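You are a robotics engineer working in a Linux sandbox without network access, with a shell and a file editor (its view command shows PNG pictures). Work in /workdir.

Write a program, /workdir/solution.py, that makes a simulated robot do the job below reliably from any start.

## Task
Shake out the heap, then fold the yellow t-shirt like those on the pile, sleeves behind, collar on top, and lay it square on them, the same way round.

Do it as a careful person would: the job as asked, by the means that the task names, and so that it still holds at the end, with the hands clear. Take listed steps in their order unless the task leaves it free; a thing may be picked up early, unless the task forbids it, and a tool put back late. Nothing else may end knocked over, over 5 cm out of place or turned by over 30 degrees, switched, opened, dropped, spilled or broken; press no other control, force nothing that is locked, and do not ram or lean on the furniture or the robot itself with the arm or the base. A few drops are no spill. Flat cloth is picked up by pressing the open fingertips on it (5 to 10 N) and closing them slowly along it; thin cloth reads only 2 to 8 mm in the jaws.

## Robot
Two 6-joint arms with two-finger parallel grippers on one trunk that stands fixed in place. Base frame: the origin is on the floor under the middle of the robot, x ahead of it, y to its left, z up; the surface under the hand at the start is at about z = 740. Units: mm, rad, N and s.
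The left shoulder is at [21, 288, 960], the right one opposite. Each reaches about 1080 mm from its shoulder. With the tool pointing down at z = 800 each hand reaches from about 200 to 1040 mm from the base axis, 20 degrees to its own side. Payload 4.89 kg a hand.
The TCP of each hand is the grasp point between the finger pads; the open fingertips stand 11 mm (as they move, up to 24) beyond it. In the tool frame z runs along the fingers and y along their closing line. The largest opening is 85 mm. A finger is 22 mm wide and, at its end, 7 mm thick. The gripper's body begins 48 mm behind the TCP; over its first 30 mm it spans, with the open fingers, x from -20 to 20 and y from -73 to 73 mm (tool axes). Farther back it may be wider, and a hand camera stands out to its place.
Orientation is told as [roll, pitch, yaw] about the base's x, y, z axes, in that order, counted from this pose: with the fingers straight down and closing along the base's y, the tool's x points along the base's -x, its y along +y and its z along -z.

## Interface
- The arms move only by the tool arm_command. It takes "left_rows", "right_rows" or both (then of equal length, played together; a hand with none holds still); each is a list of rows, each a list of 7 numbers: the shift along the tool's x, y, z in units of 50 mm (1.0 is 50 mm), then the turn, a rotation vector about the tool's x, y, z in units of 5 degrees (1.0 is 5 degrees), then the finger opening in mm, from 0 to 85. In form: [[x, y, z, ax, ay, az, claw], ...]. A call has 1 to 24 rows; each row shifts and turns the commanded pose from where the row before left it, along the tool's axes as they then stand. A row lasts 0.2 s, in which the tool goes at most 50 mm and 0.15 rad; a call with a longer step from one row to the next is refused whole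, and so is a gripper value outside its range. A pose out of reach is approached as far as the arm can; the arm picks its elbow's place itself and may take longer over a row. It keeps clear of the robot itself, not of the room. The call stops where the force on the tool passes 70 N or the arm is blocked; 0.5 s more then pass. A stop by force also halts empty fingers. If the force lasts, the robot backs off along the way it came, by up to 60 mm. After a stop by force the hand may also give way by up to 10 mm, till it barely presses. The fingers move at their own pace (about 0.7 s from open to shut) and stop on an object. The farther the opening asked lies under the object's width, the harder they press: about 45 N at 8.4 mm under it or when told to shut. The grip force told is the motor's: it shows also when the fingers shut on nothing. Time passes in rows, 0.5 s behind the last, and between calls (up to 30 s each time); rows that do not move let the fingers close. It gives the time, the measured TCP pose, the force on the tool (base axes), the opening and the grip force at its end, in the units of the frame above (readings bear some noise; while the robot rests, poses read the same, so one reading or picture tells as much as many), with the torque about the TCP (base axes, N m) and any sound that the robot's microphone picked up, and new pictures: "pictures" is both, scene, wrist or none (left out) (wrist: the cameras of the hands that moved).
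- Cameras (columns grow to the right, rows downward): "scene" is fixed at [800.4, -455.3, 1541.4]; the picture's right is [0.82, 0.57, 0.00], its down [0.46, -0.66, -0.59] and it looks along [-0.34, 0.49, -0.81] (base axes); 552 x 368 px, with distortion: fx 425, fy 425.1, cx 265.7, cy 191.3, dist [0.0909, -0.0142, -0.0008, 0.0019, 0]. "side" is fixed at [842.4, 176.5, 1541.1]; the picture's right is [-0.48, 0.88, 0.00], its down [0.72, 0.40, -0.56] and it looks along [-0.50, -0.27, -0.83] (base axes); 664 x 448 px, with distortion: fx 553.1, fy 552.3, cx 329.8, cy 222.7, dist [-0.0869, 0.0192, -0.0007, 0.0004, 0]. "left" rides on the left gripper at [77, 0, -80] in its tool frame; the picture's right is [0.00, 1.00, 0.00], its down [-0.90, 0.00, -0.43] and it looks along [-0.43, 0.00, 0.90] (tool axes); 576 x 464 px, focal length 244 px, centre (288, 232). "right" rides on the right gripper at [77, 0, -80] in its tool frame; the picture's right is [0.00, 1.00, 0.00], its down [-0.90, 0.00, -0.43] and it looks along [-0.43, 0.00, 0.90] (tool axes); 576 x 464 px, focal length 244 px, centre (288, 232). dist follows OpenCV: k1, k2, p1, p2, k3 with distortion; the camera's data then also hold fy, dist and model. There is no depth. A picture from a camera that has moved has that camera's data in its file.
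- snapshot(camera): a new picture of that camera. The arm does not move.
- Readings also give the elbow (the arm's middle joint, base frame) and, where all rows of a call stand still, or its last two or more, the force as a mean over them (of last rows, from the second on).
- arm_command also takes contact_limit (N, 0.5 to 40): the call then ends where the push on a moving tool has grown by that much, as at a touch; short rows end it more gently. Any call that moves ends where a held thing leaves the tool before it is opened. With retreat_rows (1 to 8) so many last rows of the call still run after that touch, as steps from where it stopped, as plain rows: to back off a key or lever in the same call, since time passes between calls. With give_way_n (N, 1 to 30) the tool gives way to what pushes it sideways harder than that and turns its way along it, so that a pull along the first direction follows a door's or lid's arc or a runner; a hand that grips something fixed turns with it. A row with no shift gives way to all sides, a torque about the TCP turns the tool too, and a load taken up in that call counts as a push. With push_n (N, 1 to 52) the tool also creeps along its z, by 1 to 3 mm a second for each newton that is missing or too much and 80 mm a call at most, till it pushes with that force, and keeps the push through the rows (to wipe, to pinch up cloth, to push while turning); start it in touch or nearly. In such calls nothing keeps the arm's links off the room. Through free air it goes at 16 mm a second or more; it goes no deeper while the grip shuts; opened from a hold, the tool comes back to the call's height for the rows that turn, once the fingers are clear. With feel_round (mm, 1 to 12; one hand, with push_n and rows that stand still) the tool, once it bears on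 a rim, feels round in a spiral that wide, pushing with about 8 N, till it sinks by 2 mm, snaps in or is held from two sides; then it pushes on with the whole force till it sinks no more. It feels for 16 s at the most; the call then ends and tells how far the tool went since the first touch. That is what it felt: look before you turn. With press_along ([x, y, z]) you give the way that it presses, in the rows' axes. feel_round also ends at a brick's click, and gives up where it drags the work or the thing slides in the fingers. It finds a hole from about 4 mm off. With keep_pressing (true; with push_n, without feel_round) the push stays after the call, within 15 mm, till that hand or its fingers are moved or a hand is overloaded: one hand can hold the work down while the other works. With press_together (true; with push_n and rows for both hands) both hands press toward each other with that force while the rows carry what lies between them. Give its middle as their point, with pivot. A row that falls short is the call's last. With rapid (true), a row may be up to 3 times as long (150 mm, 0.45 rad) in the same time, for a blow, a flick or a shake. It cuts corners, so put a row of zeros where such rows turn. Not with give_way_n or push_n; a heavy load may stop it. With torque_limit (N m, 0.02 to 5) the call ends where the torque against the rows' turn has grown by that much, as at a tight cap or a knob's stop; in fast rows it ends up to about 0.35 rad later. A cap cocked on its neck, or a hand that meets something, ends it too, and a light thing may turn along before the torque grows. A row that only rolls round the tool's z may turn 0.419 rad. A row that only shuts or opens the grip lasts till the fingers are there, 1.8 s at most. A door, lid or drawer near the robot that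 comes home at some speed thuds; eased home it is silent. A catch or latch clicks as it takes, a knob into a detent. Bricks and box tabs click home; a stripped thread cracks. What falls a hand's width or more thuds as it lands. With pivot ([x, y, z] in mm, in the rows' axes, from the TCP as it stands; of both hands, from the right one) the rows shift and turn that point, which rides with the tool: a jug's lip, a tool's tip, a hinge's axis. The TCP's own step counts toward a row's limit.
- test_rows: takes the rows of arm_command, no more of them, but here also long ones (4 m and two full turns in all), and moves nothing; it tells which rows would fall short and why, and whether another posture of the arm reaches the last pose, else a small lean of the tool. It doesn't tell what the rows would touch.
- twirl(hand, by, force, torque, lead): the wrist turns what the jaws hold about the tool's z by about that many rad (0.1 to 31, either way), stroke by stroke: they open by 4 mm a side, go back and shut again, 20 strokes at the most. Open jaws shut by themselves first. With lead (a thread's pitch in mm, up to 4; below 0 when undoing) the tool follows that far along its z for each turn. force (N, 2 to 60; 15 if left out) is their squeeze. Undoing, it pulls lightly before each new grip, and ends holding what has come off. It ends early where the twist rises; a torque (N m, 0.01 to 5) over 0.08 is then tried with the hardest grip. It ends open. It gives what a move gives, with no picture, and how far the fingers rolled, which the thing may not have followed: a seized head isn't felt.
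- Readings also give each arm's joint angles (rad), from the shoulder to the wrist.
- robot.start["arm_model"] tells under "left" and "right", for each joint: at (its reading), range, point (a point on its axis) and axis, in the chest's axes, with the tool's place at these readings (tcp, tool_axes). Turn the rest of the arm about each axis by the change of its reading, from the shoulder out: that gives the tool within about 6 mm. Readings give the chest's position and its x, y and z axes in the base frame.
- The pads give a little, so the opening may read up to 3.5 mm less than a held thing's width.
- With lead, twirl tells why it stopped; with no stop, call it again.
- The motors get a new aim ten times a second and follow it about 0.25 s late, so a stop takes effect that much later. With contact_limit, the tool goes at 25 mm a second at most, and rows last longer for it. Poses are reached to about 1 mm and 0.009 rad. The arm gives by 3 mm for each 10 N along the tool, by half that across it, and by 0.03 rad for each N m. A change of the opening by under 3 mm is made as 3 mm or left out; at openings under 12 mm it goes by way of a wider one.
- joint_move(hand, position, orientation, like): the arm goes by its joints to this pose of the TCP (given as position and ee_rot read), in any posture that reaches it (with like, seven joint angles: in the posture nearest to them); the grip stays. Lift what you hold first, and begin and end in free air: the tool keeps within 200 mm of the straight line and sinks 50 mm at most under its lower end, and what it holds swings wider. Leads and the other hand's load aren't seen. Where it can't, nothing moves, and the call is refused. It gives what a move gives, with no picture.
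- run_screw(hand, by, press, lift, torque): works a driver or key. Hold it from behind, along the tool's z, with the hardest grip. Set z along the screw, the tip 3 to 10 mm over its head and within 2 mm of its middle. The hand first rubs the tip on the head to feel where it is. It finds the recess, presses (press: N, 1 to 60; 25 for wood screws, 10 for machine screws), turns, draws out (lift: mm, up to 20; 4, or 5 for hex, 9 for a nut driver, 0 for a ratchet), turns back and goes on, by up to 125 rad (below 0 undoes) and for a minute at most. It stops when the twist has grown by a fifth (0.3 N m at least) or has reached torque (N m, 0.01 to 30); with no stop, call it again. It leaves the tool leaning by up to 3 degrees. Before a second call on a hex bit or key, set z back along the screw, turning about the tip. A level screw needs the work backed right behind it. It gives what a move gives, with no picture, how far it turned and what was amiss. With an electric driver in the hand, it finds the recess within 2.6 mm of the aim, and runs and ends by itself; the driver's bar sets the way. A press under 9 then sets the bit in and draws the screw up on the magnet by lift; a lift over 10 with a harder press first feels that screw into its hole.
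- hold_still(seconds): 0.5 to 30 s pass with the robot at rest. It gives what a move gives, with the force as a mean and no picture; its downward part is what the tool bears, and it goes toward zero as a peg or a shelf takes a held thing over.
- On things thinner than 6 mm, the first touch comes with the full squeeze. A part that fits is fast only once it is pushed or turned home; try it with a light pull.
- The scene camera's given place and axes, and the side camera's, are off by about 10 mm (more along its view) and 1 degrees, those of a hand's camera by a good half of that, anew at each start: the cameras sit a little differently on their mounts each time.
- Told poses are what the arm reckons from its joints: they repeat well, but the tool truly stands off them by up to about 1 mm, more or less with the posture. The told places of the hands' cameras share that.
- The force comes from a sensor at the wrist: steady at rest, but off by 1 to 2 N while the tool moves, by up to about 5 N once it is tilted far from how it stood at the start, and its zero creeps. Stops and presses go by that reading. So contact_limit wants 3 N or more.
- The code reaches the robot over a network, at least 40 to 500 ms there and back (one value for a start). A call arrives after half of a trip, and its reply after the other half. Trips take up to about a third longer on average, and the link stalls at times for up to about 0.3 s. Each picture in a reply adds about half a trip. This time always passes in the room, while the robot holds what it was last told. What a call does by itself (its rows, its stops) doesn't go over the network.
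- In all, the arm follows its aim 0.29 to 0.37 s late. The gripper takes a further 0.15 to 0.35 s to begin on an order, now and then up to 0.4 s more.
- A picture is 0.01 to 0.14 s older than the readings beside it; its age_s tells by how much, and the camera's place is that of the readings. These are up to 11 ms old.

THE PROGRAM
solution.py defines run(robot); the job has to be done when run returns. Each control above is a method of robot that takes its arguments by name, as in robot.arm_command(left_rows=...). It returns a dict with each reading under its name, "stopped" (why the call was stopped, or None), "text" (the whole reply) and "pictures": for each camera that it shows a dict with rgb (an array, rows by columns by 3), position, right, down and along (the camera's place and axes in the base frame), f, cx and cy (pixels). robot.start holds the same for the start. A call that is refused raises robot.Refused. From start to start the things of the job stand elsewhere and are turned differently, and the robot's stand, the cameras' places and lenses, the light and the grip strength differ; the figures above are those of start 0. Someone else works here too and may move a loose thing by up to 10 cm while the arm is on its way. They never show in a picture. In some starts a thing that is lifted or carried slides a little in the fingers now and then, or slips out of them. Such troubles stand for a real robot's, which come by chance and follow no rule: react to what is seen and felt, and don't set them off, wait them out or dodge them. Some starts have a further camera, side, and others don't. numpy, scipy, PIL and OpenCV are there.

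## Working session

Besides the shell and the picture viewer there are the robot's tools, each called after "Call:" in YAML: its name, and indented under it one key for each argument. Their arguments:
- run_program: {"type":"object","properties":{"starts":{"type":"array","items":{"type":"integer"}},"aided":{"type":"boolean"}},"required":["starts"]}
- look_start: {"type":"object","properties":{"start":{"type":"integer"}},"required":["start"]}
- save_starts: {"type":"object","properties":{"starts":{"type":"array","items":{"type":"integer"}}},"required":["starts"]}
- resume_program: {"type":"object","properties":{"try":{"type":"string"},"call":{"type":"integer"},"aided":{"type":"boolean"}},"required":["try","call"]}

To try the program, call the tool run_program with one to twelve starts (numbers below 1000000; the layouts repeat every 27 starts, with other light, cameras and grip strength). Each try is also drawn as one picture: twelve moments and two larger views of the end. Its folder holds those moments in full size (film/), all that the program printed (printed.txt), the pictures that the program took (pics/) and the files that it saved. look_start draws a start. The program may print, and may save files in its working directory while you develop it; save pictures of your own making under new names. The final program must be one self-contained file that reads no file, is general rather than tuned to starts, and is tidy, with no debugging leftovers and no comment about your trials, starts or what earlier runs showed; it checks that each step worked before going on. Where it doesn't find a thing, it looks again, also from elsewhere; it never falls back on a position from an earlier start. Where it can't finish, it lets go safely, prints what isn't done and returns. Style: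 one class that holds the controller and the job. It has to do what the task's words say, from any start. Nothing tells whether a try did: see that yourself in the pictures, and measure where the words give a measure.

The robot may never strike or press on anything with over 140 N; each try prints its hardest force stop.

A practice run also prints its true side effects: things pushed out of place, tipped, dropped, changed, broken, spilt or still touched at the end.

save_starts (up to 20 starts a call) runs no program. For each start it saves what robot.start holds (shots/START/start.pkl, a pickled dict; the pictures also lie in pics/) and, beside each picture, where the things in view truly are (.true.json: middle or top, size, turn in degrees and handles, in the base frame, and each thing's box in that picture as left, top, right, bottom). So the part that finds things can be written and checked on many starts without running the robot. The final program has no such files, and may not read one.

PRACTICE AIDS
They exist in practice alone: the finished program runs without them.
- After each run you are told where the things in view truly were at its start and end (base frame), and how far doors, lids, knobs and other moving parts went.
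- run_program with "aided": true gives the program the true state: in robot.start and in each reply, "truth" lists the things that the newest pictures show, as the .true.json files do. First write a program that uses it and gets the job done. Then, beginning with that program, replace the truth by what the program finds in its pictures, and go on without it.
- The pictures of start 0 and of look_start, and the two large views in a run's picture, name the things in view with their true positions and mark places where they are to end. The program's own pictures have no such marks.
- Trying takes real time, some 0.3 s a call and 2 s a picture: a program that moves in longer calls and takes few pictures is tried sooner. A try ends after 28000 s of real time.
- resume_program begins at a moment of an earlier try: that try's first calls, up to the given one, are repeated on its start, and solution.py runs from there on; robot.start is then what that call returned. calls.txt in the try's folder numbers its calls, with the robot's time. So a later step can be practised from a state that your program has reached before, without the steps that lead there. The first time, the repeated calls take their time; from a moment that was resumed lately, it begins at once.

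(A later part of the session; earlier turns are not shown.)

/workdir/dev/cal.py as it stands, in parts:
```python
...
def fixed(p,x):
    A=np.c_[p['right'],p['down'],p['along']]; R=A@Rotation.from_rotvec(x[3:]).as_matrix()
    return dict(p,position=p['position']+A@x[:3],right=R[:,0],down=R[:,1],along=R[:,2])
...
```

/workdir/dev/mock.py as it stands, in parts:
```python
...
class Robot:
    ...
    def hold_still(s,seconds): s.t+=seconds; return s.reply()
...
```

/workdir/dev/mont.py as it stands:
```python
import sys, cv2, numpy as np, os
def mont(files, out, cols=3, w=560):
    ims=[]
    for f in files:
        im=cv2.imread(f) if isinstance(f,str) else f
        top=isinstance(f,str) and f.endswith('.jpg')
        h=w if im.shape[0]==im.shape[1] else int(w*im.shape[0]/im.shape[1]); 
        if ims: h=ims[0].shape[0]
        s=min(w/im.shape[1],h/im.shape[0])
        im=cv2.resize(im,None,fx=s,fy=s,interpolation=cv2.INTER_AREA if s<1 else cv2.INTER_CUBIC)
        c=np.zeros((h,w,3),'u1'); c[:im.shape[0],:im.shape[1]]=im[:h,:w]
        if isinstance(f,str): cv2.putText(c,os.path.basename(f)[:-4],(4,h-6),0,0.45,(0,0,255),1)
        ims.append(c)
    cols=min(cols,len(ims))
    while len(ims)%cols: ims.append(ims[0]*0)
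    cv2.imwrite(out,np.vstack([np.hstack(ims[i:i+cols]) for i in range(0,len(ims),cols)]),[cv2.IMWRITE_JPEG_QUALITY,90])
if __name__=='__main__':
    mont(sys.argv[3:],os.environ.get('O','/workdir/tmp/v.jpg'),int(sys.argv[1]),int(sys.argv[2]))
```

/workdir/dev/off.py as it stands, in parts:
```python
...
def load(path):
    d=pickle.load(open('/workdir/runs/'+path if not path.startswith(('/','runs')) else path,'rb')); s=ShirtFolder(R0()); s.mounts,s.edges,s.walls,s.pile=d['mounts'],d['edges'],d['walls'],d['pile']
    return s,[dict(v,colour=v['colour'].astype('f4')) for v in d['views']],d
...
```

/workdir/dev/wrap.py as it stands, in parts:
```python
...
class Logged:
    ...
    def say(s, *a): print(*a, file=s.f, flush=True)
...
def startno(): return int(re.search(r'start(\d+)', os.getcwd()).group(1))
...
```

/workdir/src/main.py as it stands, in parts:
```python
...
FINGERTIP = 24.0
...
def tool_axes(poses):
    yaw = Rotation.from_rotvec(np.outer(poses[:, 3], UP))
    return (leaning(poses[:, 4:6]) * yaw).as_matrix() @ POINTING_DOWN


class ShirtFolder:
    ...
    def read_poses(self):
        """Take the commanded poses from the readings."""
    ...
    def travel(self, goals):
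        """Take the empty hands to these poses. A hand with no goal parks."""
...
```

```bash
cd /workdir; for s in 351 352 364 358 377 360; do echo == $s; grep -n "plan_lay" -A30 runs/029_start$s/log.txt | cut -c1-230; done
```

```text
== 351
14:> plan_lay (after call 28)
15-< ([False, True], False, False) (array([ 510., -350.,   80.]), np.float64(0.1))
16-> shake_and_lay (after call 28)
17-> pinch (after call 28)
18-#29 t=46 real=5 n=11 l [645, 46, 903] g=36.0 F=0 r [686, -158, 905] g=36.0 F=1 rapid 
19-#30 t=49 real=23 n=5 l [644, 45, 768] g=36.0 F=0 r [687, -158, 770] g=36.0 F=2 
20-#31 t=56 real=184 n=4 l [645, 45, 766] g=6.5 F=8 r [687, -157, 769] g=5.2 F=7 push_n 
21-< pinch True
22-#32 t=59 real=79 n=13 l [551, 78, 1173] g=3.6 F=1 r [698, -60, 1171] g=3.1 F=1 
23-#33 t=65 real=95 n=17 l [481, 145, 1173] g=3.6 F=1 r [766, -132, 1173] g=3.1 F=1 contact_limit 
24-#34 t=68 real=41 n=7 l [392, 105, 1174] g=3.6 F=1 r [770, 35, 1170] g=2.9 F=2 
25-#35 t=71 real=66 n=12 l [392, 105, 1173] g=3.6 F=1 r [770, 35, 1170] g=2.9 F=2 rapid 
26-> set_down (after call 36)
27-#37 t=78 real=48 n=15 l [320, -301, 778] g=3.6 F=1 r [704, -370, 781] g=2.4 F=2  left hand out of reach, approached as far as the arm can: row 15 (row 15: the arm would meet the other arm; short by 12.0 mm and 0.0 rad) right ha
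28-#38 t=79 real=10 n=1 l [320, -301, 778] g=3.6 F=1 r [704, -369, 782] g=2.4 F=2 stopped in row 1 (left hand): the arm was blocked (arm near the other arm); the commanded pose is now the meas
29-> let_go (after call 38)
30-#39 t=80 real=13 n=1 l [320, -301, 778] g=3.6 F=1 r [704, -369, 782] g=2.4 F=2 
31-#40 t=82 real=19 n=1 l [320, -301, 778] g=36.4 F=1 r [704, -369, 782] g=36.4 F=2 
32-#41 t=83 real=9 n=5 l [320, -301, 784] g=36.4 F=1 r [704, -369, 805] g=36.8 F=2  left hand out of reach, approached as far as the arm can: row 1 (row 1: the arm would meet the other arm; short by 19.0 mm and 0.0 rad)
33-END real 678
== 352
14:> plan_lay (after call 28)
15-< ([False, True], False, False) (array([ 560., -300.,  100.]), np.float64(0.3))
16-> shake_and_lay (after call 28)
17-> pinch (after call 28)
18-#29 t=53 real=7 n=24 l [555, 45, 904] g=36.4 F=0 r [699, -102, 904] g=36.4 F=1 rapid 
19-#30 t=55 real=14 n=5 l [554, 45, 769] g=36.4 F=2 r [699, -102, 769] g=36.4 F=2 
20-#31 t=59 real=104 n=4 l [555, 44, 767] g=3.6 F=7 r [699, -101, 770] g=4.0 F=7 push_n 
21-< pinch True
22-#32 t=62 real=89 n=13 l [459, 80, 1173] g=3.2 F=1 r [654, 16, 1173] g=4.0 F=1 
23-#33 t=68 real=80 n=17 l [365, 110, 1173] g=3.6 F=2 r [743, -17, 1173] g=4.0 F=1 contact_limit 
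24-#34 t=70 real=46 n=8 l [291, 91, 1172] g=3.2 F=1 r [671, 155, 1172] g=4.0 F=1 
25-#35 t=74 real=82 n=12 l [290, 91, 1172] g=3.2 F=1 r [671, 155, 1172] g=4.0 F=1 rapid 
26-> set_down (after call 36)
27-#37 t=80 real=31 n=15 l [324, -101, 982] g=3.2 F=2 r [713, -37, 983] g=3.6 F=1 stopped in row 9 (left hand): the arm was blocked (arm near the other arm); the commanded pose is now the meas left hand out of reach, approached as
28-> let_go (after call 37)
29-#38 t=82 real=27 n=3 l [324, -101, 904] g=3.2 F=1 r [712, -35, 904] g=3.6 F=1 
30-#39 t=84 real=20 n=1 l [324, -101, 904] g=36.4 F=1 r [712, -35, 904] g=36.0 F=1 
31-#40 t=85 real=1 n=1 l [324, -101, 904] g=36.4 F=1 r [712, -35, 904] g=36.0 F=1 
32-END real 596
== 364
14:> plan_lay (after call 28)
15-< ([False, True], False, False) (array([460., 450., 280.]), np.float64(0.6))
16-> shake_and_lay (after call 28)
17-> pinch (after call 28)
18-#29 t=54 real=6 n=16 l [499, 498, 904] g=36.0 F=1 r [564, 307, 901] g=36.3 F=1 rapid 
19-#30 t=56 real=19 n=5 l [498, 497, 769] g=36.0 F=1 r [569, 308, 768] g=36.3 F=5 
20-#31 t=63 real=198 n=4 l [499, 497, 766] g=5.6 F=7 r [568, 308, 769] g=6.3 F=8 push_n 
21-< pinch True
22-#32 t=67 real=96 n=14 l [586, 298, 1172] g=2.6 F=1 r [484, 131, 1174] g=5.0 F=1 
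23-#33 t=72 real=93 n=17 l [638, 386, 1172] g=2.6 F=2 r [433, 45, 1174] g=5.0 F=2 contact_limit 
24-#34 t=75 real=50 n=10 l [731, 63, 1170] g=2.6 F=1 r [341, -5, 1175] g=5.0 F=1 
25-#35 t=77 real=21 n=12 l [712, 167, 1201] g=2.6 F=1 r [328, 68, 1194] g=5.0 F=1 rapid  right hand out of reach, approached as far as the arm can: row 1 (row 1: the arm would meet the other arm; short by 38.0 mm and 0.0 rad)
26-#36 t=78 real=15 n=12 l [708, 168, 1204] g=2.6 F=1 r [327, 76, 1197] g=5.0 F=2 rapid  right hand out of reach, approached as far as the arm can: row 1 (row 1: the arm would meet the other arm; short by 26.0 mm and 0.0 rad)
27-#37 t=80 real=19 n=13 l [703, 167, 1206] g=2.6 F=1 r [322, 79, 1212] g=5.0 F=1 rapid  left hand out of reach, approached as far as the arm can: row 2 (row 2: the arm would meet the other arm; short by 6.0 mm and 0.052 rad) righ
28-#38 t=81 real=16 n=14 l [703, 164, 1209] g=2.6 F=1 r [323, 71, 1216] g=5.0 F=1 rapid stopped in row 3 (left hand): the arm was blocked (arm near the other arm); the commanded pose is now the meas left hand out of reach, approac
29-> let_go (after call 38)
30-#39 t=84 real=42 n=11 l [705, 164, 904] g=2.6 F=1 r [323, 71, 905] g=4.3 F=1 
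31-#40 t=86 real=29 n=1 l [705, 164, 904] g=36.0 F=1 r [322, 72, 905] g=37.0 F=1 
32-#41 t=88 real=3 n=1 l [705, 164, 904] g=36.0 F=1 r [322, 72, 905] g=37.0 F=1 
33-END real 667
== 358
14:> plan_lay (after call 28)
15-< ([False, True], False, False) (array([560., 125., 260.]), np.float64(0.2))
16-> shake_and_lay (after call 28)
17-> pinch (after call 28)
18-#29 t=44 real=6 n=12 l [643, 121, 903] g=36.4 F=0 r [751, -51, 902] g=36.4 F=1 rapid 
19-#30 t=46 real=11 n=5 l [644, 121, 769] g=36.4 F=1 r [751, -51, 768] g=36.4 F=3 
20-#31 t=48 real=67 n=4 l [644, 120, 767] g=3.6 F=6 r [751, -50, 769] g=4.4 F=8 push_n 
21-< pinch True
22-#32 t=52 real=112 n=14 l [509, -76, 1172] g=3.6 F=0 r [678, -184, 1173] g=4.0 F=1 
23-#33 t=58 real=89 n=17 l [429, -22, 1173] g=3.6 F=1 r [758, -240, 1174] g=4.0 F=1 contact_limit 
24-#34 t=61 real=45 n=8 l [309, -238, 1174] g=3.6 F=1 r [678, -330, 1175] g=3.6 F=1  left hand out of reach, approached as far as the arm can: row 8 (row 8: the arm would meet the other arm; short by 27.0 mm and 0.035 rad)
25-#35 t=62 real=17 n=2 l [310, -238, 1174] g=3.6 F=1 r [679, -329, 1175] g=3.6 F=0 stopped in row 2 (left hand): the arm was blocked (arm near the other arm); the commanded pose is now the meas
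26-> let_go (after call 35)
27-#36 t=63 real=23 n=10 l [310, -238, 1093] g=3.6 F=1 r [679, -329, 1098] g=3.6 F=1  right hand out of reach, approached as far as the arm can: row 3 (row 3: the arm would meet the other arm; short by 5.0 mm and 0.0 rad)
28-#37 t=65 real=51 n=1 l [310, -238, 1092] g=36.4 F=1 r [679, -329, 1098] g=35.6 F=1 
29-#38 t=66 real=16 n=1 l [310, -238, 1092] g=36.4 F=1 r [679, -329, 1098] g=35.6 F=1 
30-END real 485
== 377
14:> plan_lay (after call 28)
15-< ([False, True], False, False) (array([ 660., -300.,  100.]), np.float64(1.3))
16-> shake_and_lay (after call 28)
17-> pinch (after call 28)
18-#29 t=39 real=3 n=12 l [807, 97, 903] g=36.0 F=0 r [835, -107, 904] g=36.3 F=1 rapid 
19-#30 t=41 real=6 n=5 l [807, 98, 768] g=36.0 F=1 r [836, -107, 769] g=36.3 F=2 
20-#31 t=44 real=74 n=4 l [807, 97, 767] g=2.4 F=7 r [835, -106, 769] g=3.9 F=8 push_n 
21-< pinch True
22-#32 t=48 real=105 n=15 l [621, 121, 1174] g=2.4 F=1 r [782, -8, 1171] g=3.6 F=2 
23-#33 t=53 real=101 n=17 l [543, 177, 1174] g=2.4 F=1 r [858, -69, 1168] g=3.6 F=4 contact_limit 
24-#34 t=56 real=50 n=11 l [394, 90, 1175] g=2.4 F=1 r [771, 149, 1167] g=3.6 F=4 
25-#35 t=59 real=77 n=12 l [394, 90, 1176] g=2.4 F=1 r [770, 149, 1167] g=3.6 F=4 rapid 
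26-> set_down (after call 36)
27-#37 t=64 real=45 n=15 l [426, -105, 982] g=2.4 F=1 r [812, -40, 979] g=3.3 F=2 stopped in row 9 (left hand): the arm was blocked (arm near the other arm); the commanded pose is now the meas left hand out of reach, approached as
28-> let_go (after call 37)
29-#38 t=65 real=20 n=3 l [426, -104, 904] g=2.4 F=1 r [812, -38, 905] g=3.3 F=1 
30-#39 t=67 real=17 n=1 l [426, -104, 904] g=36.3 F=1 r [812, -38, 905] g=36.3 F=1 
31-#40 t=68 real=6 n=1 l [426, -104, 904] g=36.3 F=1 r [812, -38, 905] g=36.3 F=1 
32-END real 605
== 360
14:> plan_lay (after call 28)
15-< ([False, True], False, False) (array([510., 500., 270.]), np.float64(4.9))
16-> shake_and_lay (after call 28)
17-> pinch (after call 28)
18-#29 t=46 real=6 n=20 l [575, 528, 903] g=36.4 F=1 r [376, 452, 897] g=36.1 F=1 rapid 
19-#30 t=48 real=10 n=5 l [573, 532, 769] g=36.4 F=3 r [379, 456, 767] g=36.1 F=6 
20-#31 t=51 real=62 n=4 l [573, 532, 770] g=2.5 F=7 r [379, 455, 768] g=2.5 F=7 push_n 
21-< pinch True
22-#32 t=55 real=87 n=14 l [594, 303, 1173] g=2.5 F=1 r [390, 262, 1172] g=2.5 F=1 
23-#33 t=59 real=87 n=17 l [674, 312, 1174] g=2.5 F=1 r [314, 252, 1173] g=2.5 F=0 contact_limit stopped in row 16 (left hand): the arm was blocked (arm near the other arm); the commanded pose is now the mea
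24-> let_go (after call 33)
25-#34 t=62 real=41 n=9 l [675, 312, 904] g=2.5 F=1 r [314, 252, 904] g=2.5 F=0 
26-#35 t=64 real=33 n=1 l [675, 312, 905] g=36.4 F=1 r [314, 252, 904] g=36.4 F=1 
27-#36 t=65 real=5 n=1 l [675, 312, 905] g=36.4 F=1 r [314, 252, 904] g=36.4 F=0 
28-END real 388
```

```bash
cd /workdir; for s in 363 371 370 356 353 366; do ls runs/029_start$s/v*.jpg | wc -l; done; python3 dev/mont.py 6 310 $(for s in 363 371 370 356 353 366; do ls runs/029_start$s/v*.jpg | tail -7 | awk 'NR!=6'; done)
```

```text
9
12
10
11
8
7
```

View /workdir/tmp/v.jpg

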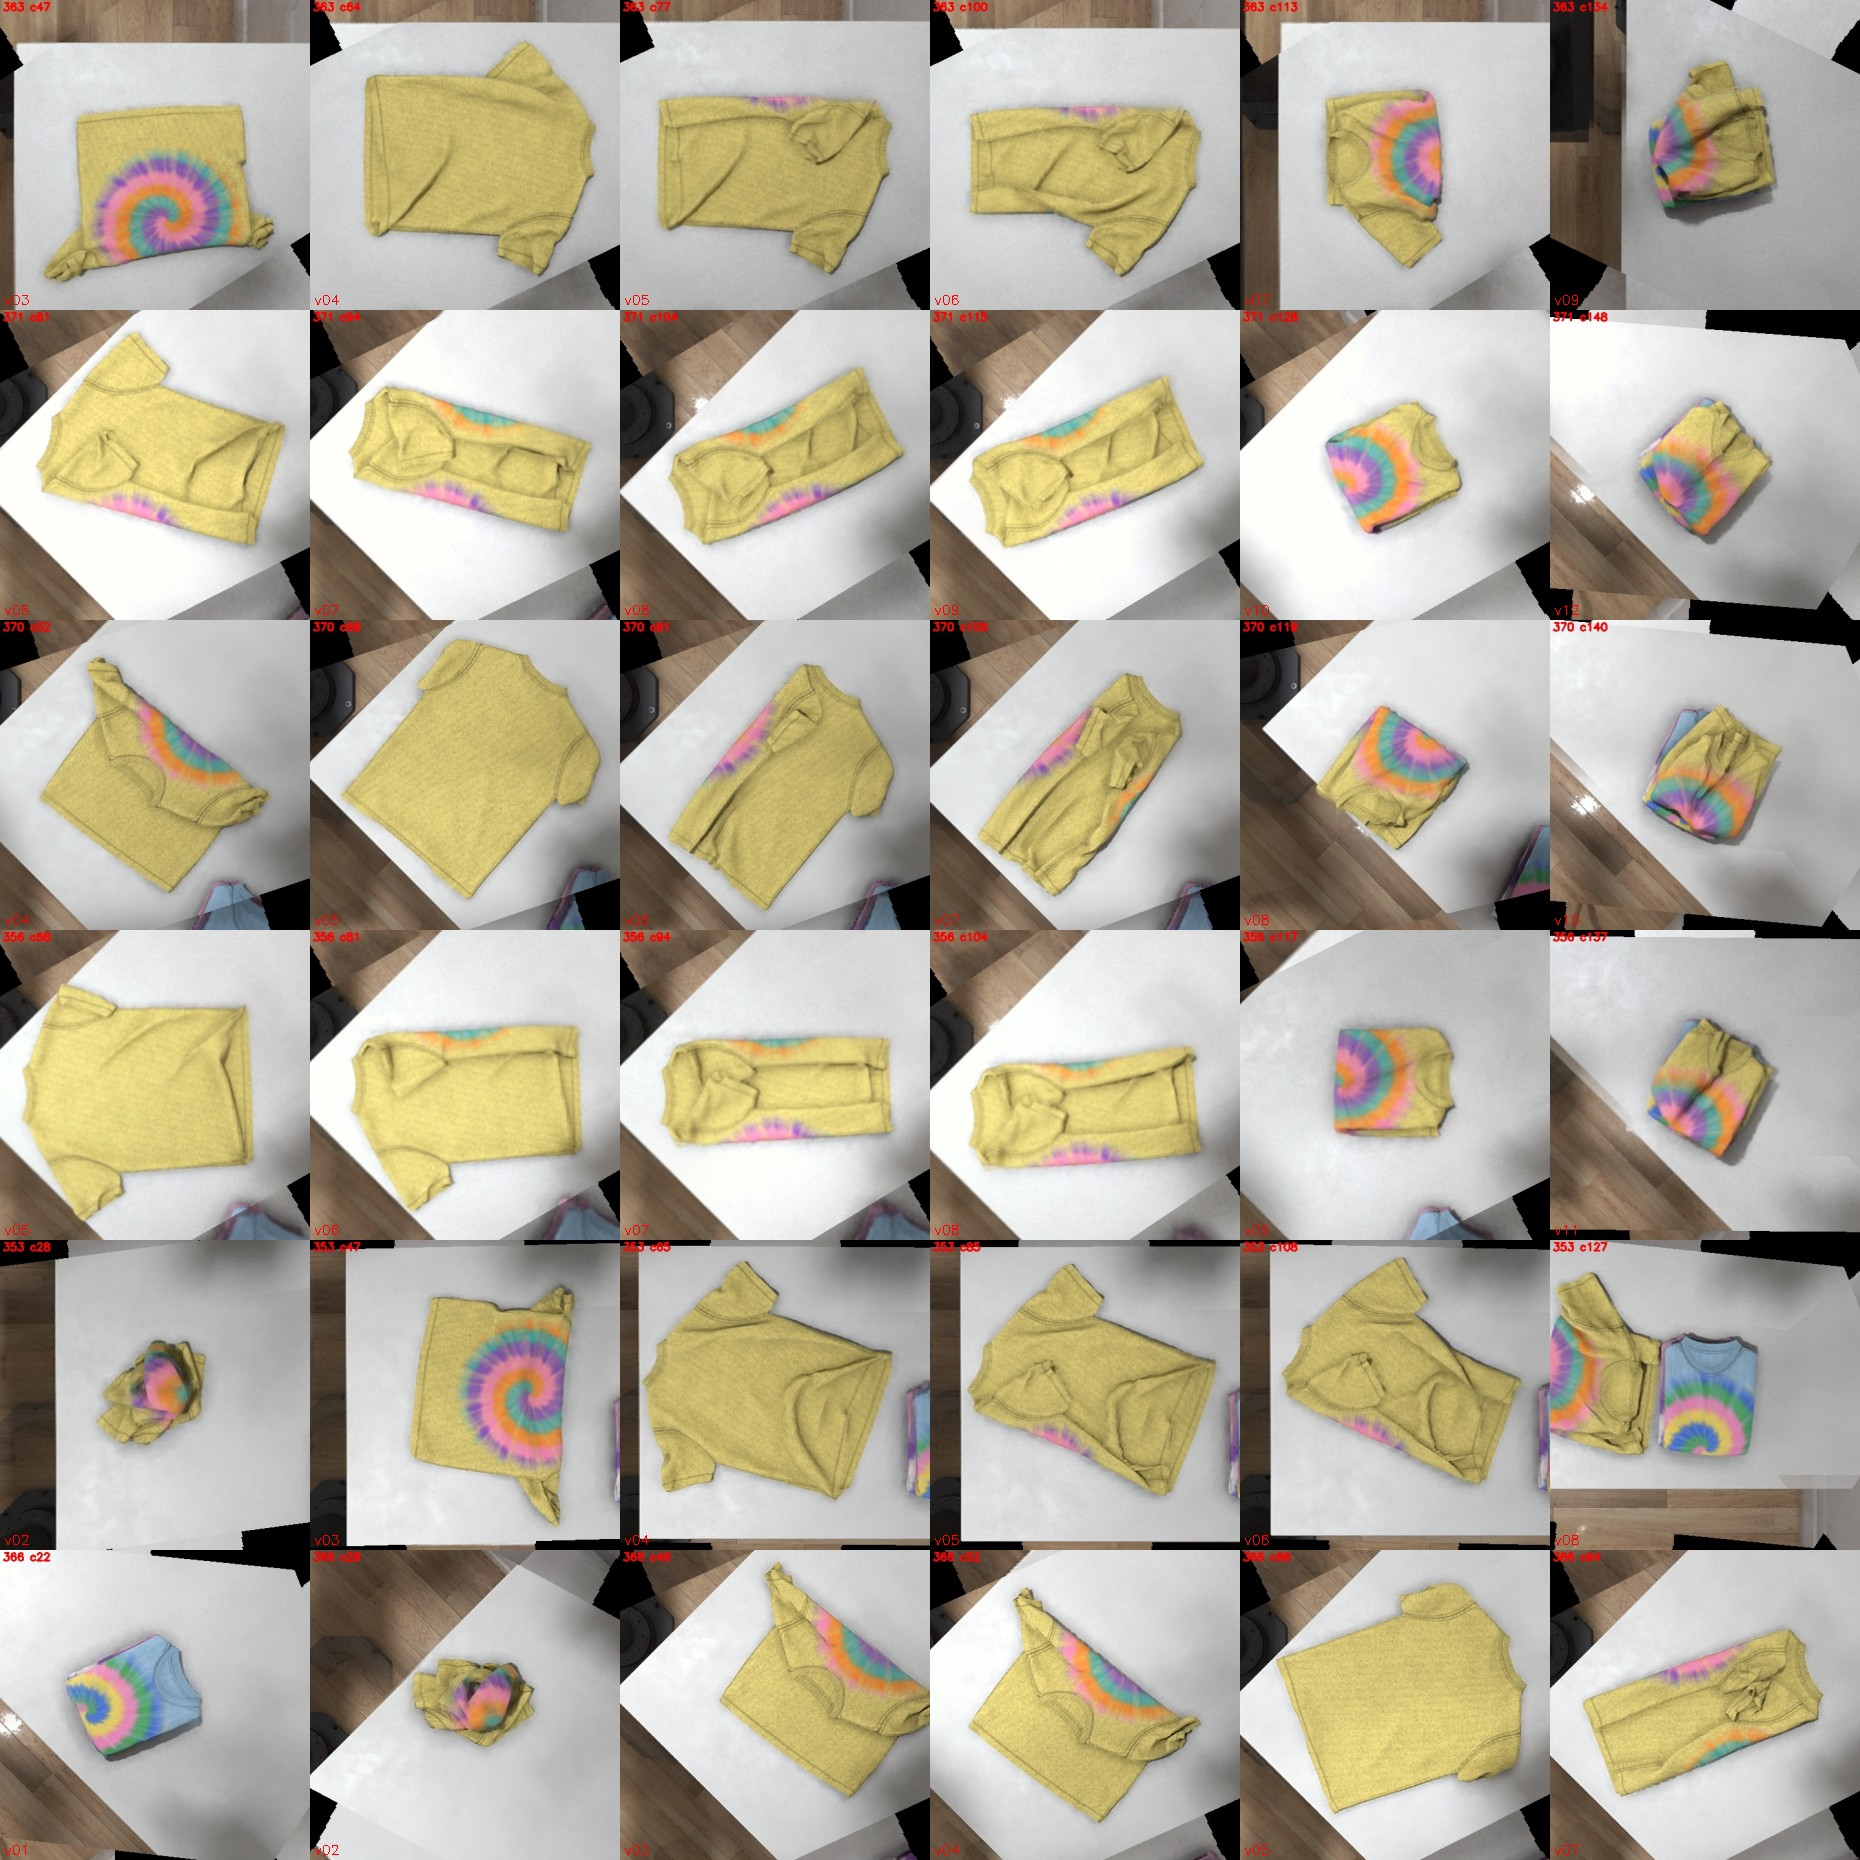

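```bash
cd /workdir; ls runs/029_start352; tail -5 runs/029_start352/calls.txt | cut -c1-1500; python3 -c "
import pickle; s=pickle.load(open('shots/0/start.pkl','rb')); print(s['arm_model']); print(s['text'][:1500])"; grep -n "meet the other" runs/029*/log.txt | cut -c1-260 | wc -l
```

```text
calls.txt
film
film.png
log.txt
pics
printed.txt
solution.py
v01.jpg
v01.pkl
v02.jpg
v02.pkl
36 77.2 s hold_still
37 79.8 s arm_command
38 82.2 s arm_command
39 84.0 s arm_command
40 85.2 s arm_command
{'left': {'at': [0.29025, 0.12846, 0.0, 1.53013, 1.65859, 1.57062, 0.2906], 'range': [[-2.96706, 2.96706], [-1.65806, 1.95477], [0.0, 0.0], [0.03491, 2.86234], [-1.15192, 4.76475], [-2.96706, 2.96706], [-3.05433, 3.05433]], 'point': [[60.0, 420.0, 0.0], [20.5, 287.8, 0.0], [20.5, 287.8, 0.0], [110.2, 397.7, 421.5], [484.3, 286.0, 387.2], [448.0, 164.3, 387.2], [543.8, 135.6, 287.2]], 'axis': [[0.0, 0.0, -1.0], [0.2862, 0.9582, 0.0], [0.0, 0.0, 0.0], [0.2862, 0.9582, 0.0], [-0.2862, -0.9582, 0.0], [0.9582, -0.2862, 0.0], [0.0, 0.0002, 1.0]], 'slides': [False, False, False, False, False, False, False], 'tcp': [543.8, 135.6, 145.1], 'tool_axes': [[-1.0, -0.0004, 0.0], [-0.0004, 1.0, -0.0002], [0.0, -0.0002, -1.0]]}, 'right': {'at': [-0.1487, 0.22969, 0.0, 1.57638, 1.80642, 1.57237, -0.1501], 'range': [[-2.96706, 2.96706], [-1.65806, 1.95477], [0.0, 0.0], [0.03491, 2.86234], [-1.15192, 4.76475], [-2.96706, 2.96706], [-3.05433, 3.05433]], 'point': [[60.0, -420.0, 0.0], [80.5, -283.5, 0.0], [80.5, -283.5, 0.0], [156.7, -427.4, 413.8], [533.7, -483.9, 322.5], [552.6, -358.3, 322.5], [651.5, -373.3, 222.5]], 'axis': [[0.0, 0.0, 1.0], [0.1482, 0.989, 0.0], [0.0, 0.0, 0.0], [0.1482, 0.989, 0.0], [-0.1482, -0.989, 0.0], [-0.989, 0.1482, -0.0004], [0.0002, -0.0017, -1.0]], 'slides': [False, False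, False, False, False, False, False], 'tcp': [651.5, -373.5, 80.5], 'tool_axes': [[-1.0, -0.0013, -0.0002], [-0.0013, 1.0, -0.0017], [0.0002, -0.0017, -1.0]]}}
time_s: 0.0
left_position: [543.8, 135.7, 1105.1]
left_ee_rot: [0.0, 0.0, 0.0]
left_wrist_force: [0.0, 0.0, 0.0]
left_moment: [0.0, 0.0, 0.0]
left_finger_gap: 85.2
left_grip_force: 0.0
left_joint angles: [0.29, 0.129, 0.0, 1.531, 1.658, 1.571, 0.291]
left_elbow: [109.9, 397.9, 1382.0]
right_position: [651.6, -373.5, 1040.4]
right_ee_rot: [-0.001, 0.0, 0.002]
right_wrist_force: [0.0, 0.0, 0.0]
right_moment: [0.0, 0.0, 0.0]
right_finger_gap: 85.2
right_grip_force: 0.0
right_joint angles: [-0.148, 0.23, 0.0, 1.576, 1.806, 1.573, -0.15]
right_elbow: [156.9, -427.1, 1374.0]
chest position: [0.0, -0.0, 960.1]
chest axes: [[1.0, 0.0004, 0.0], [-0.0004, 1.0, 0.0], [0.0, 0.0, 1.0]]
15
```

```bash
cd /workdir; python3 dev/mont.py 3 620 runs/029_start352/film/$(ls runs/029_start352/film | tail -1) runs/029_start351/film/$(ls runs/029_start351/film | tail -1) runs/029_start360/film/$(ls runs/029_start360/film | tail -1) runs/029_start364/film/$(ls runs/029_start364/film | tail -1) runs/029_start358/film/$(ls runs/029_start358/film | tail -1) runs/029_start377/film/$(ls runs/029_start377/film | tail -1); ls runs/029_start352/film
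```

```text
00_0s.png
01_7s.png
02_19s.png
03_25s.png
04_31s.png
05_37s.png
06_53s.png
07_59s.png
08_67s.png
09_74s.png
10_85s.png
11_85s.png
```

View /workdir/tmp/v.jpg

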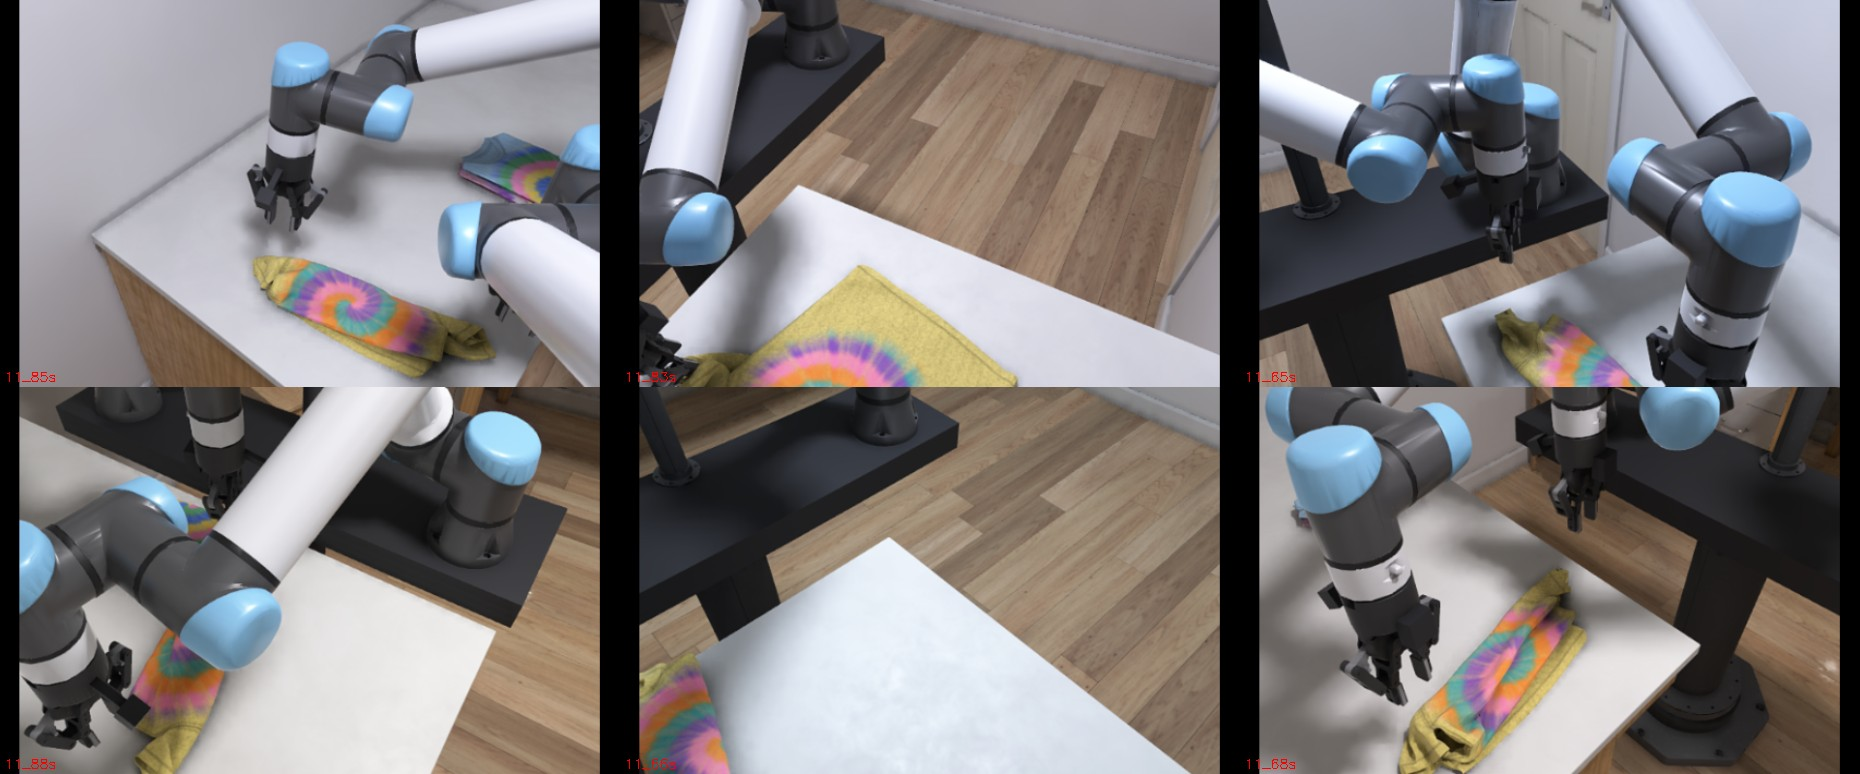

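```bash
cd /workdir; cat dev/p1.py dev/p2.py; echo ------; cat dev/fitarm5.py; echo -----; cat dev/fitarm4.py | head -50; ls runs/026* runs/027* -d; ls runs/026_start0 runs/027_start* | head -40
```

```text
def variant(cls):
    class V(cls):
        def run(s):
            s.look_around(); shape = s.find_shirt()
            pickle.dump(dict(edges=s.edges, walls=s.walls, pile={k: x for k, x in s.pile.items() if k != 'views'}, heap=s.shirt_place, tips=s.corner_pairs(shape, True)[0]), open('layout.pkl', 'wb'))
            s.travel({h: np.r_[560, 400 * SIDE[h], 1000, 0, 0, 0, 30] for h in HANDS}); s.read_poses()
            rng = np.random.default_rng(startno()); out = []; t0 = time.time(); s.walls = np.zeros((0, 3)); s.pile = None
            while time.time() - t0 < 170:
                n = 60; c = np.c_[rng.uniform(350, 900, n), rng.uniform(-400, 450, n), rng.choice([750, 750, 880, 1150], n)]; a = rng.uniform(-0.3, np.pi + 0.3, n); d = rng.uniform(110, 420, n)[:, None] / 2 * direction(a)
                P = {}
                for h in HANDS:
                    p = c.copy(); p[:, :2] += SIDE[h] * d
                    P[h] = np.c_[p, heading(p[:, :2] - BASE[h][:2]) + rng.uniform(-2, 2, n), rng.uniform(0, 0.6, n)[:, None] * direction(rng.uniform(0, 7, n)), np.full(n, 30)]
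                (ml, bl), (mr, br) = [s.arm(h, P[h]) for h in HANDS]
                for i in np.flatnonzero((ml > 0) & (mr > 0)):
                    g = s.gaps(bl[i:i + 1], br[i:i + 1])[0, 0]
                    if not -5 < g < 70: continue
                    k = {}; ways = {}
                    for h in HANDS:
                        q = P[h][i].copy(); q[1] += SIDE[h] * 150
                        poses = np.array([s.pose[h], q, P[h][i]]); ways[h] = poses; axes = tool_axes(poses); back = axes[:-1].transpose(0, 2, 1)
                        shifts = back @ np.diff(poses[:, :3] - FINGERTIP * axes[:, :, 2], axis=0)[..., None]
                        k[h + '_rows'] = np.c_[shifts[..., 0] / 50, np.degrees(Rotation.from_matrix(back @ axes[1:]).as_rotvec()) / 5, [30, 30]].tolist()
                    try: r = s.robot.r.test_rows(**k)
                    except s.robot.Refused as e: r = dict(text='refused ' + str(e))
                    out.append((ways, g, r['text']))
            pickle.dump(out, open('probe.pkl', 'wb'))
    return V
def variant(cls):
    class V(cls):
        def run(s):
            if startno() < 27:
                s.look_around(); shape = s.find_shirt()
                pickle.dump(dict(edges=s.edges, walls=s.walls, pile={k: x for k, x in s.pile.items() if k != 'views'}, heap=s.shirt_place, tips=s.corner_pairs(shape, True)[0]), open('layout.pkl', 'wb'))
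            s.travel({h: np.r_[560, 400 * SIDE[h], 1000, 0, 0, 0, 30] for h in HANDS}); s.read_poses()
            import glob
            seeds = [d[0] for f in sorted(glob.glob('/workdir/runs/026*/probe.pkl')) for d in pickle.load(open(f, 'rb')) if 'other arm' in d[2] and 'body' not in d[2] and 'joint' not in d[2]]
            rng = np.random.default_rng(startno()); out = []; t0 = time.time()
            while time.time() - t0 < 100:
                w = seeds[rng.integers(len(seeds))]; k = {}; ways = {}
                for h in HANDS:
                    p = w[h][2] + np.r_[rng.normal(0, 15, 2), 0, rng.normal(0, 0.2), rng.normal(0, 0.08, 2), 0]; q = p.copy(); q[1] += SIDE[h] * 130; p[1] -= SIDE[h] * 20
                    poses = np.vstack([s.pose[h], np.linspace(q, p, 24)]); ways[h] = poses; axes = tool_axes(poses); back = axes[:-1].transpose(0, 2, 1)
                    shifts = back @ np.diff(poses[:, :3] - FINGERTIP * axes[:, :, 2], axis=0)[..., None]
                    k[h + '_rows'] = np.c_[shifts[..., 0] / 50, np.degrees(Rotation.from_matrix(back @ axes[1:]).as_rotvec()) / 5, np.full(24, 30)].tolist()
                try: r = s.robot.r.test_rows(**k)
                except s.robot.Refused as e: r = dict(text='refused ' + str(e))
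                out.append((ways, 0, r['text']))
            pickle.dump(out, open('probe.pkl', 'wb'))
    return V
------
exec(open('/workdir/dev/fitarm.py').read().split('ok=[]')[0].replace('026','027'))
XL=[];XR=[];Y=[];K=[]
for w,g,t in D:
    if 'body' in t or 'joint' in t or 'refused' in t: continue
    f=np.zeros(25,bool)
    for m in re.findall(r'short: row ([\d, ]+) \(',t): f[[int(x) for x in m.split(',')]]=True
    if f[1]: continue
    k=f.argmax() if f.any() else 24
    L,R=w['left'][1:k+1],w['right'][1:k+1]; y=np.zeros(k,int); y[-1]=0 if not f.any() else 2 if f.sum()>4 else 1
    B={'left':s.arm('left',L)[1],'right':s.arm('right',R)[1]}
    a,b=('left','right') if L[-1,1]+R[-1,1]>0 else ('right','left')   # a: owner of the side, b: intruder
    XL+=list(B[a][...,:3]*(1,SIDE[a],1)); XR+=list(B[b][...,:3]*(1,SIDE[a],1)); Y+=list(y)
A=np.array(XL);B=np.array(XR);Y=np.array(Y); print(np.bincount(Y))
G=np.linalg.norm(A[:,:,None]-B[:,None],axis=-1); res=[]
for cls in (1,2):
  res=[]
  for i in range(26):
    for j in range(26):
        x=G[:,i,j]; h=np.histogram(x[Y==cls],np.arange(0,1200,8))[0]; n=np.histogram(x,np.arange(0,1200,8))[0]; p=(Y==cls).mean()
        res.append((np.nansum(h*np.log((h+1e-9)/(n*p+1e-9))).round(),i,j,8*int((h-n*p).argmax()),int(h[(h-n*p).argmax()])))
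  print(sorted(res)[::-1][:8])
import matplotlib; matplotlib.use('Agg'); import matplotlib.pyplot as P
fig,ax=P.subplots(2,3,figsize=(16,10))
d=B[:,9]-A[:,20]; e=B[:,9]-A[:,11]
for a,(u,v) in zip(ax.flat,[(B[:,9,0],B[:,9,1]),(d[:,0],d[:,1]),(np.hypot(d[:,0],d[:,1]),d[:,2]),(B[:,20,0],B[:,20,1]),((B[:,20]-A[:,20])[:,0],(B[:,20]-A[:,20])[:,1]),(e[:,0],e[:,1])]):
    a.plot(u[Y==0],v[Y==0],'.',c='.8',ms=2); a.plot(u[Y==1],v[Y==1],'b.'); a.plot(u[Y==2],v[Y==2],'r.')
P.tight_layout(); P.savefig('/workdir/tmp/v.png',dpi=80)
-----
exec(open('/workdir/dev/fitarm.py').read().split('ok=[]')[0].replace('026','027'))
X=[];Y=[];runs=[]
for w,g,t in D:
    if 'body' in t or 'joint' in t or 'refused' in t: continue
    f=np.zeros(25,bool)
    for m in re.findall(r'short: row ([\d, ]+) \(',t): f[[int(x) for x in m.split(',')]]=True
    if f[1]: continue
    B={h:s.arm(h,w[h][1:])[1] for h in HANDS}
    G=np.linalg.norm(B['left'][:,:,None,:3]-B['right'][:,None,:,:3],axis=-1)-B['left'][:,:,None,3]-B['right'][:,None,:,3]
    G=np.minimum(G,G.transpose(0,2,1)); g=G.min((1,2))
    if f.any():
        k=f.argmax()-1; runs.append((int(f.sum()),int(f[-1]),int(k),round(g[k]),divmod(int(G[k].argmin()),26)))
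        X+=list(G[:k+1]); Y+=[0]*k+[1]
    else: X+=list(G); Y+=[0]*24
print(len(runs)); import collections
print(collections.Counter((r[0],r[1]) for r in runs))
print(sorted([r for r in runs if r[1] and r[0]>3],key=lambda r:-r[3])[:70])
X=np.array(X);Y=np.array(Y,bool); g=X.min((1,2)); print([(a,int(((g>a)&(g<=a+20)).sum()),round(Y[(g>a)&(g<=a+20)].mean(),3)) for a in range(-40,260,20)])
for i,j in ((8,20),(8,23),(8,22),(8,24),(8,19),(10,24)):
    g=X[:,i,j]; print(i,j,[(a,round(Y[(g>a)&(g<=a+25)].mean(),3)) for a in range(0,400,25) if ((g>a)&(g<=a+25)).sum()>30])
runs/026_start10
runs/026_start11
runs/026_start14
runs/026_start15
runs/026_start17
runs/026_start18
runs/026_start20
runs/026_start23
runs/026_start25
runs/026_start3
runs/026_start5
runs/026_start7
runs/027_start0
runs/027_start1
runs/027_start12
runs/027_start16
runs/027_start2
runs/027_start4
runs/027_start6
runs/027_start9
runs/027_start0:
calls.txt
film
film.png
layout.pkl
log.txt
pics
printed.txt
probe.pkl
solution.py
v01.jpg
v01.pkl
v02.jpg
v02.pkl

runs/027_start1:
calls.txt
film
film.png
layout.pkl
log.txt
pics
printed.txt
probe.pkl
solution.py
v01.jpg
v01.pkl
v02.jpg
v02.pkl

runs/027_start12:
calls.txt
film
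film.png
layout.pkl
log.txt
pics
printed.txt
probe.pkl
solution.pyls: cannot access 'runs/026_start0': No such file or directory
```

```bash
cd /workdir; cat > dev/p3.py <<'E'
STARTS = [378, 379, 381, 385, 390, 391, 402, 404]
def variant(cls):
    class V(cls):
        def run(s):
            i = STARTS.index(startno()); fixed = [(713, -37, 959), (704, -369, 870), (760, 150, 1150), (600, -150, 900)][i % 4]; yaw = [-1.3, 0.5][i // 4]
            s.travel({'left': np.r_[430, 500, 1060, 0, 0, 0, 30], 'right': np.r_[fixed, 0, 0, 0, 30]}); s.state = s.robot.hold_still(seconds=0.5); s.read_poses(); out = []
            s.robot.say(s.state['text'])
            for dz in (0, -100, 100):
                for x in range(250, 620, 12):
                    for y0 in (fixed[1] + 330, fixed[1] + 60):
                        ys = y0 - 12 * np.arange(23); P = np.c_[np.full(23, x), ys, np.full(23, fixed[2] + dz), np.tile((yaw, 0, 0, 30), (23, 1))]; q = P[0].copy(); q[1] += 100
                        poses = np.vstack([s.pose['left'], q, P]); axes = tool_axes(poses); back = axes[:-1].transpose(0, 2, 1)
                        shifts = back @ np.diff(poses[:, :3] - FINGERTIP * axes[:, :, 2], axis=0)[..., None]
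                        rows = np.c_[shifts[..., 0] / 50, np.degrees(Rotation.from_matrix(back @ axes[1:]).as_rotvec()) / 5, np.full(24, 30)].tolist()
                        try: r = s.robot.r.test_rows(left_rows=rows)
                        except s.robot.Refused as e: r = dict(text='refused ' + str(e))
                        out.append((s.pose['right'].copy(), poses[1:], r['text']))
            pickle.dump(out, open('probe.pkl', 'wb'))
    return V
E
cat src/main.py dev/wrap.py dev/p3.py > solution.py
```

```text
(no output)
```

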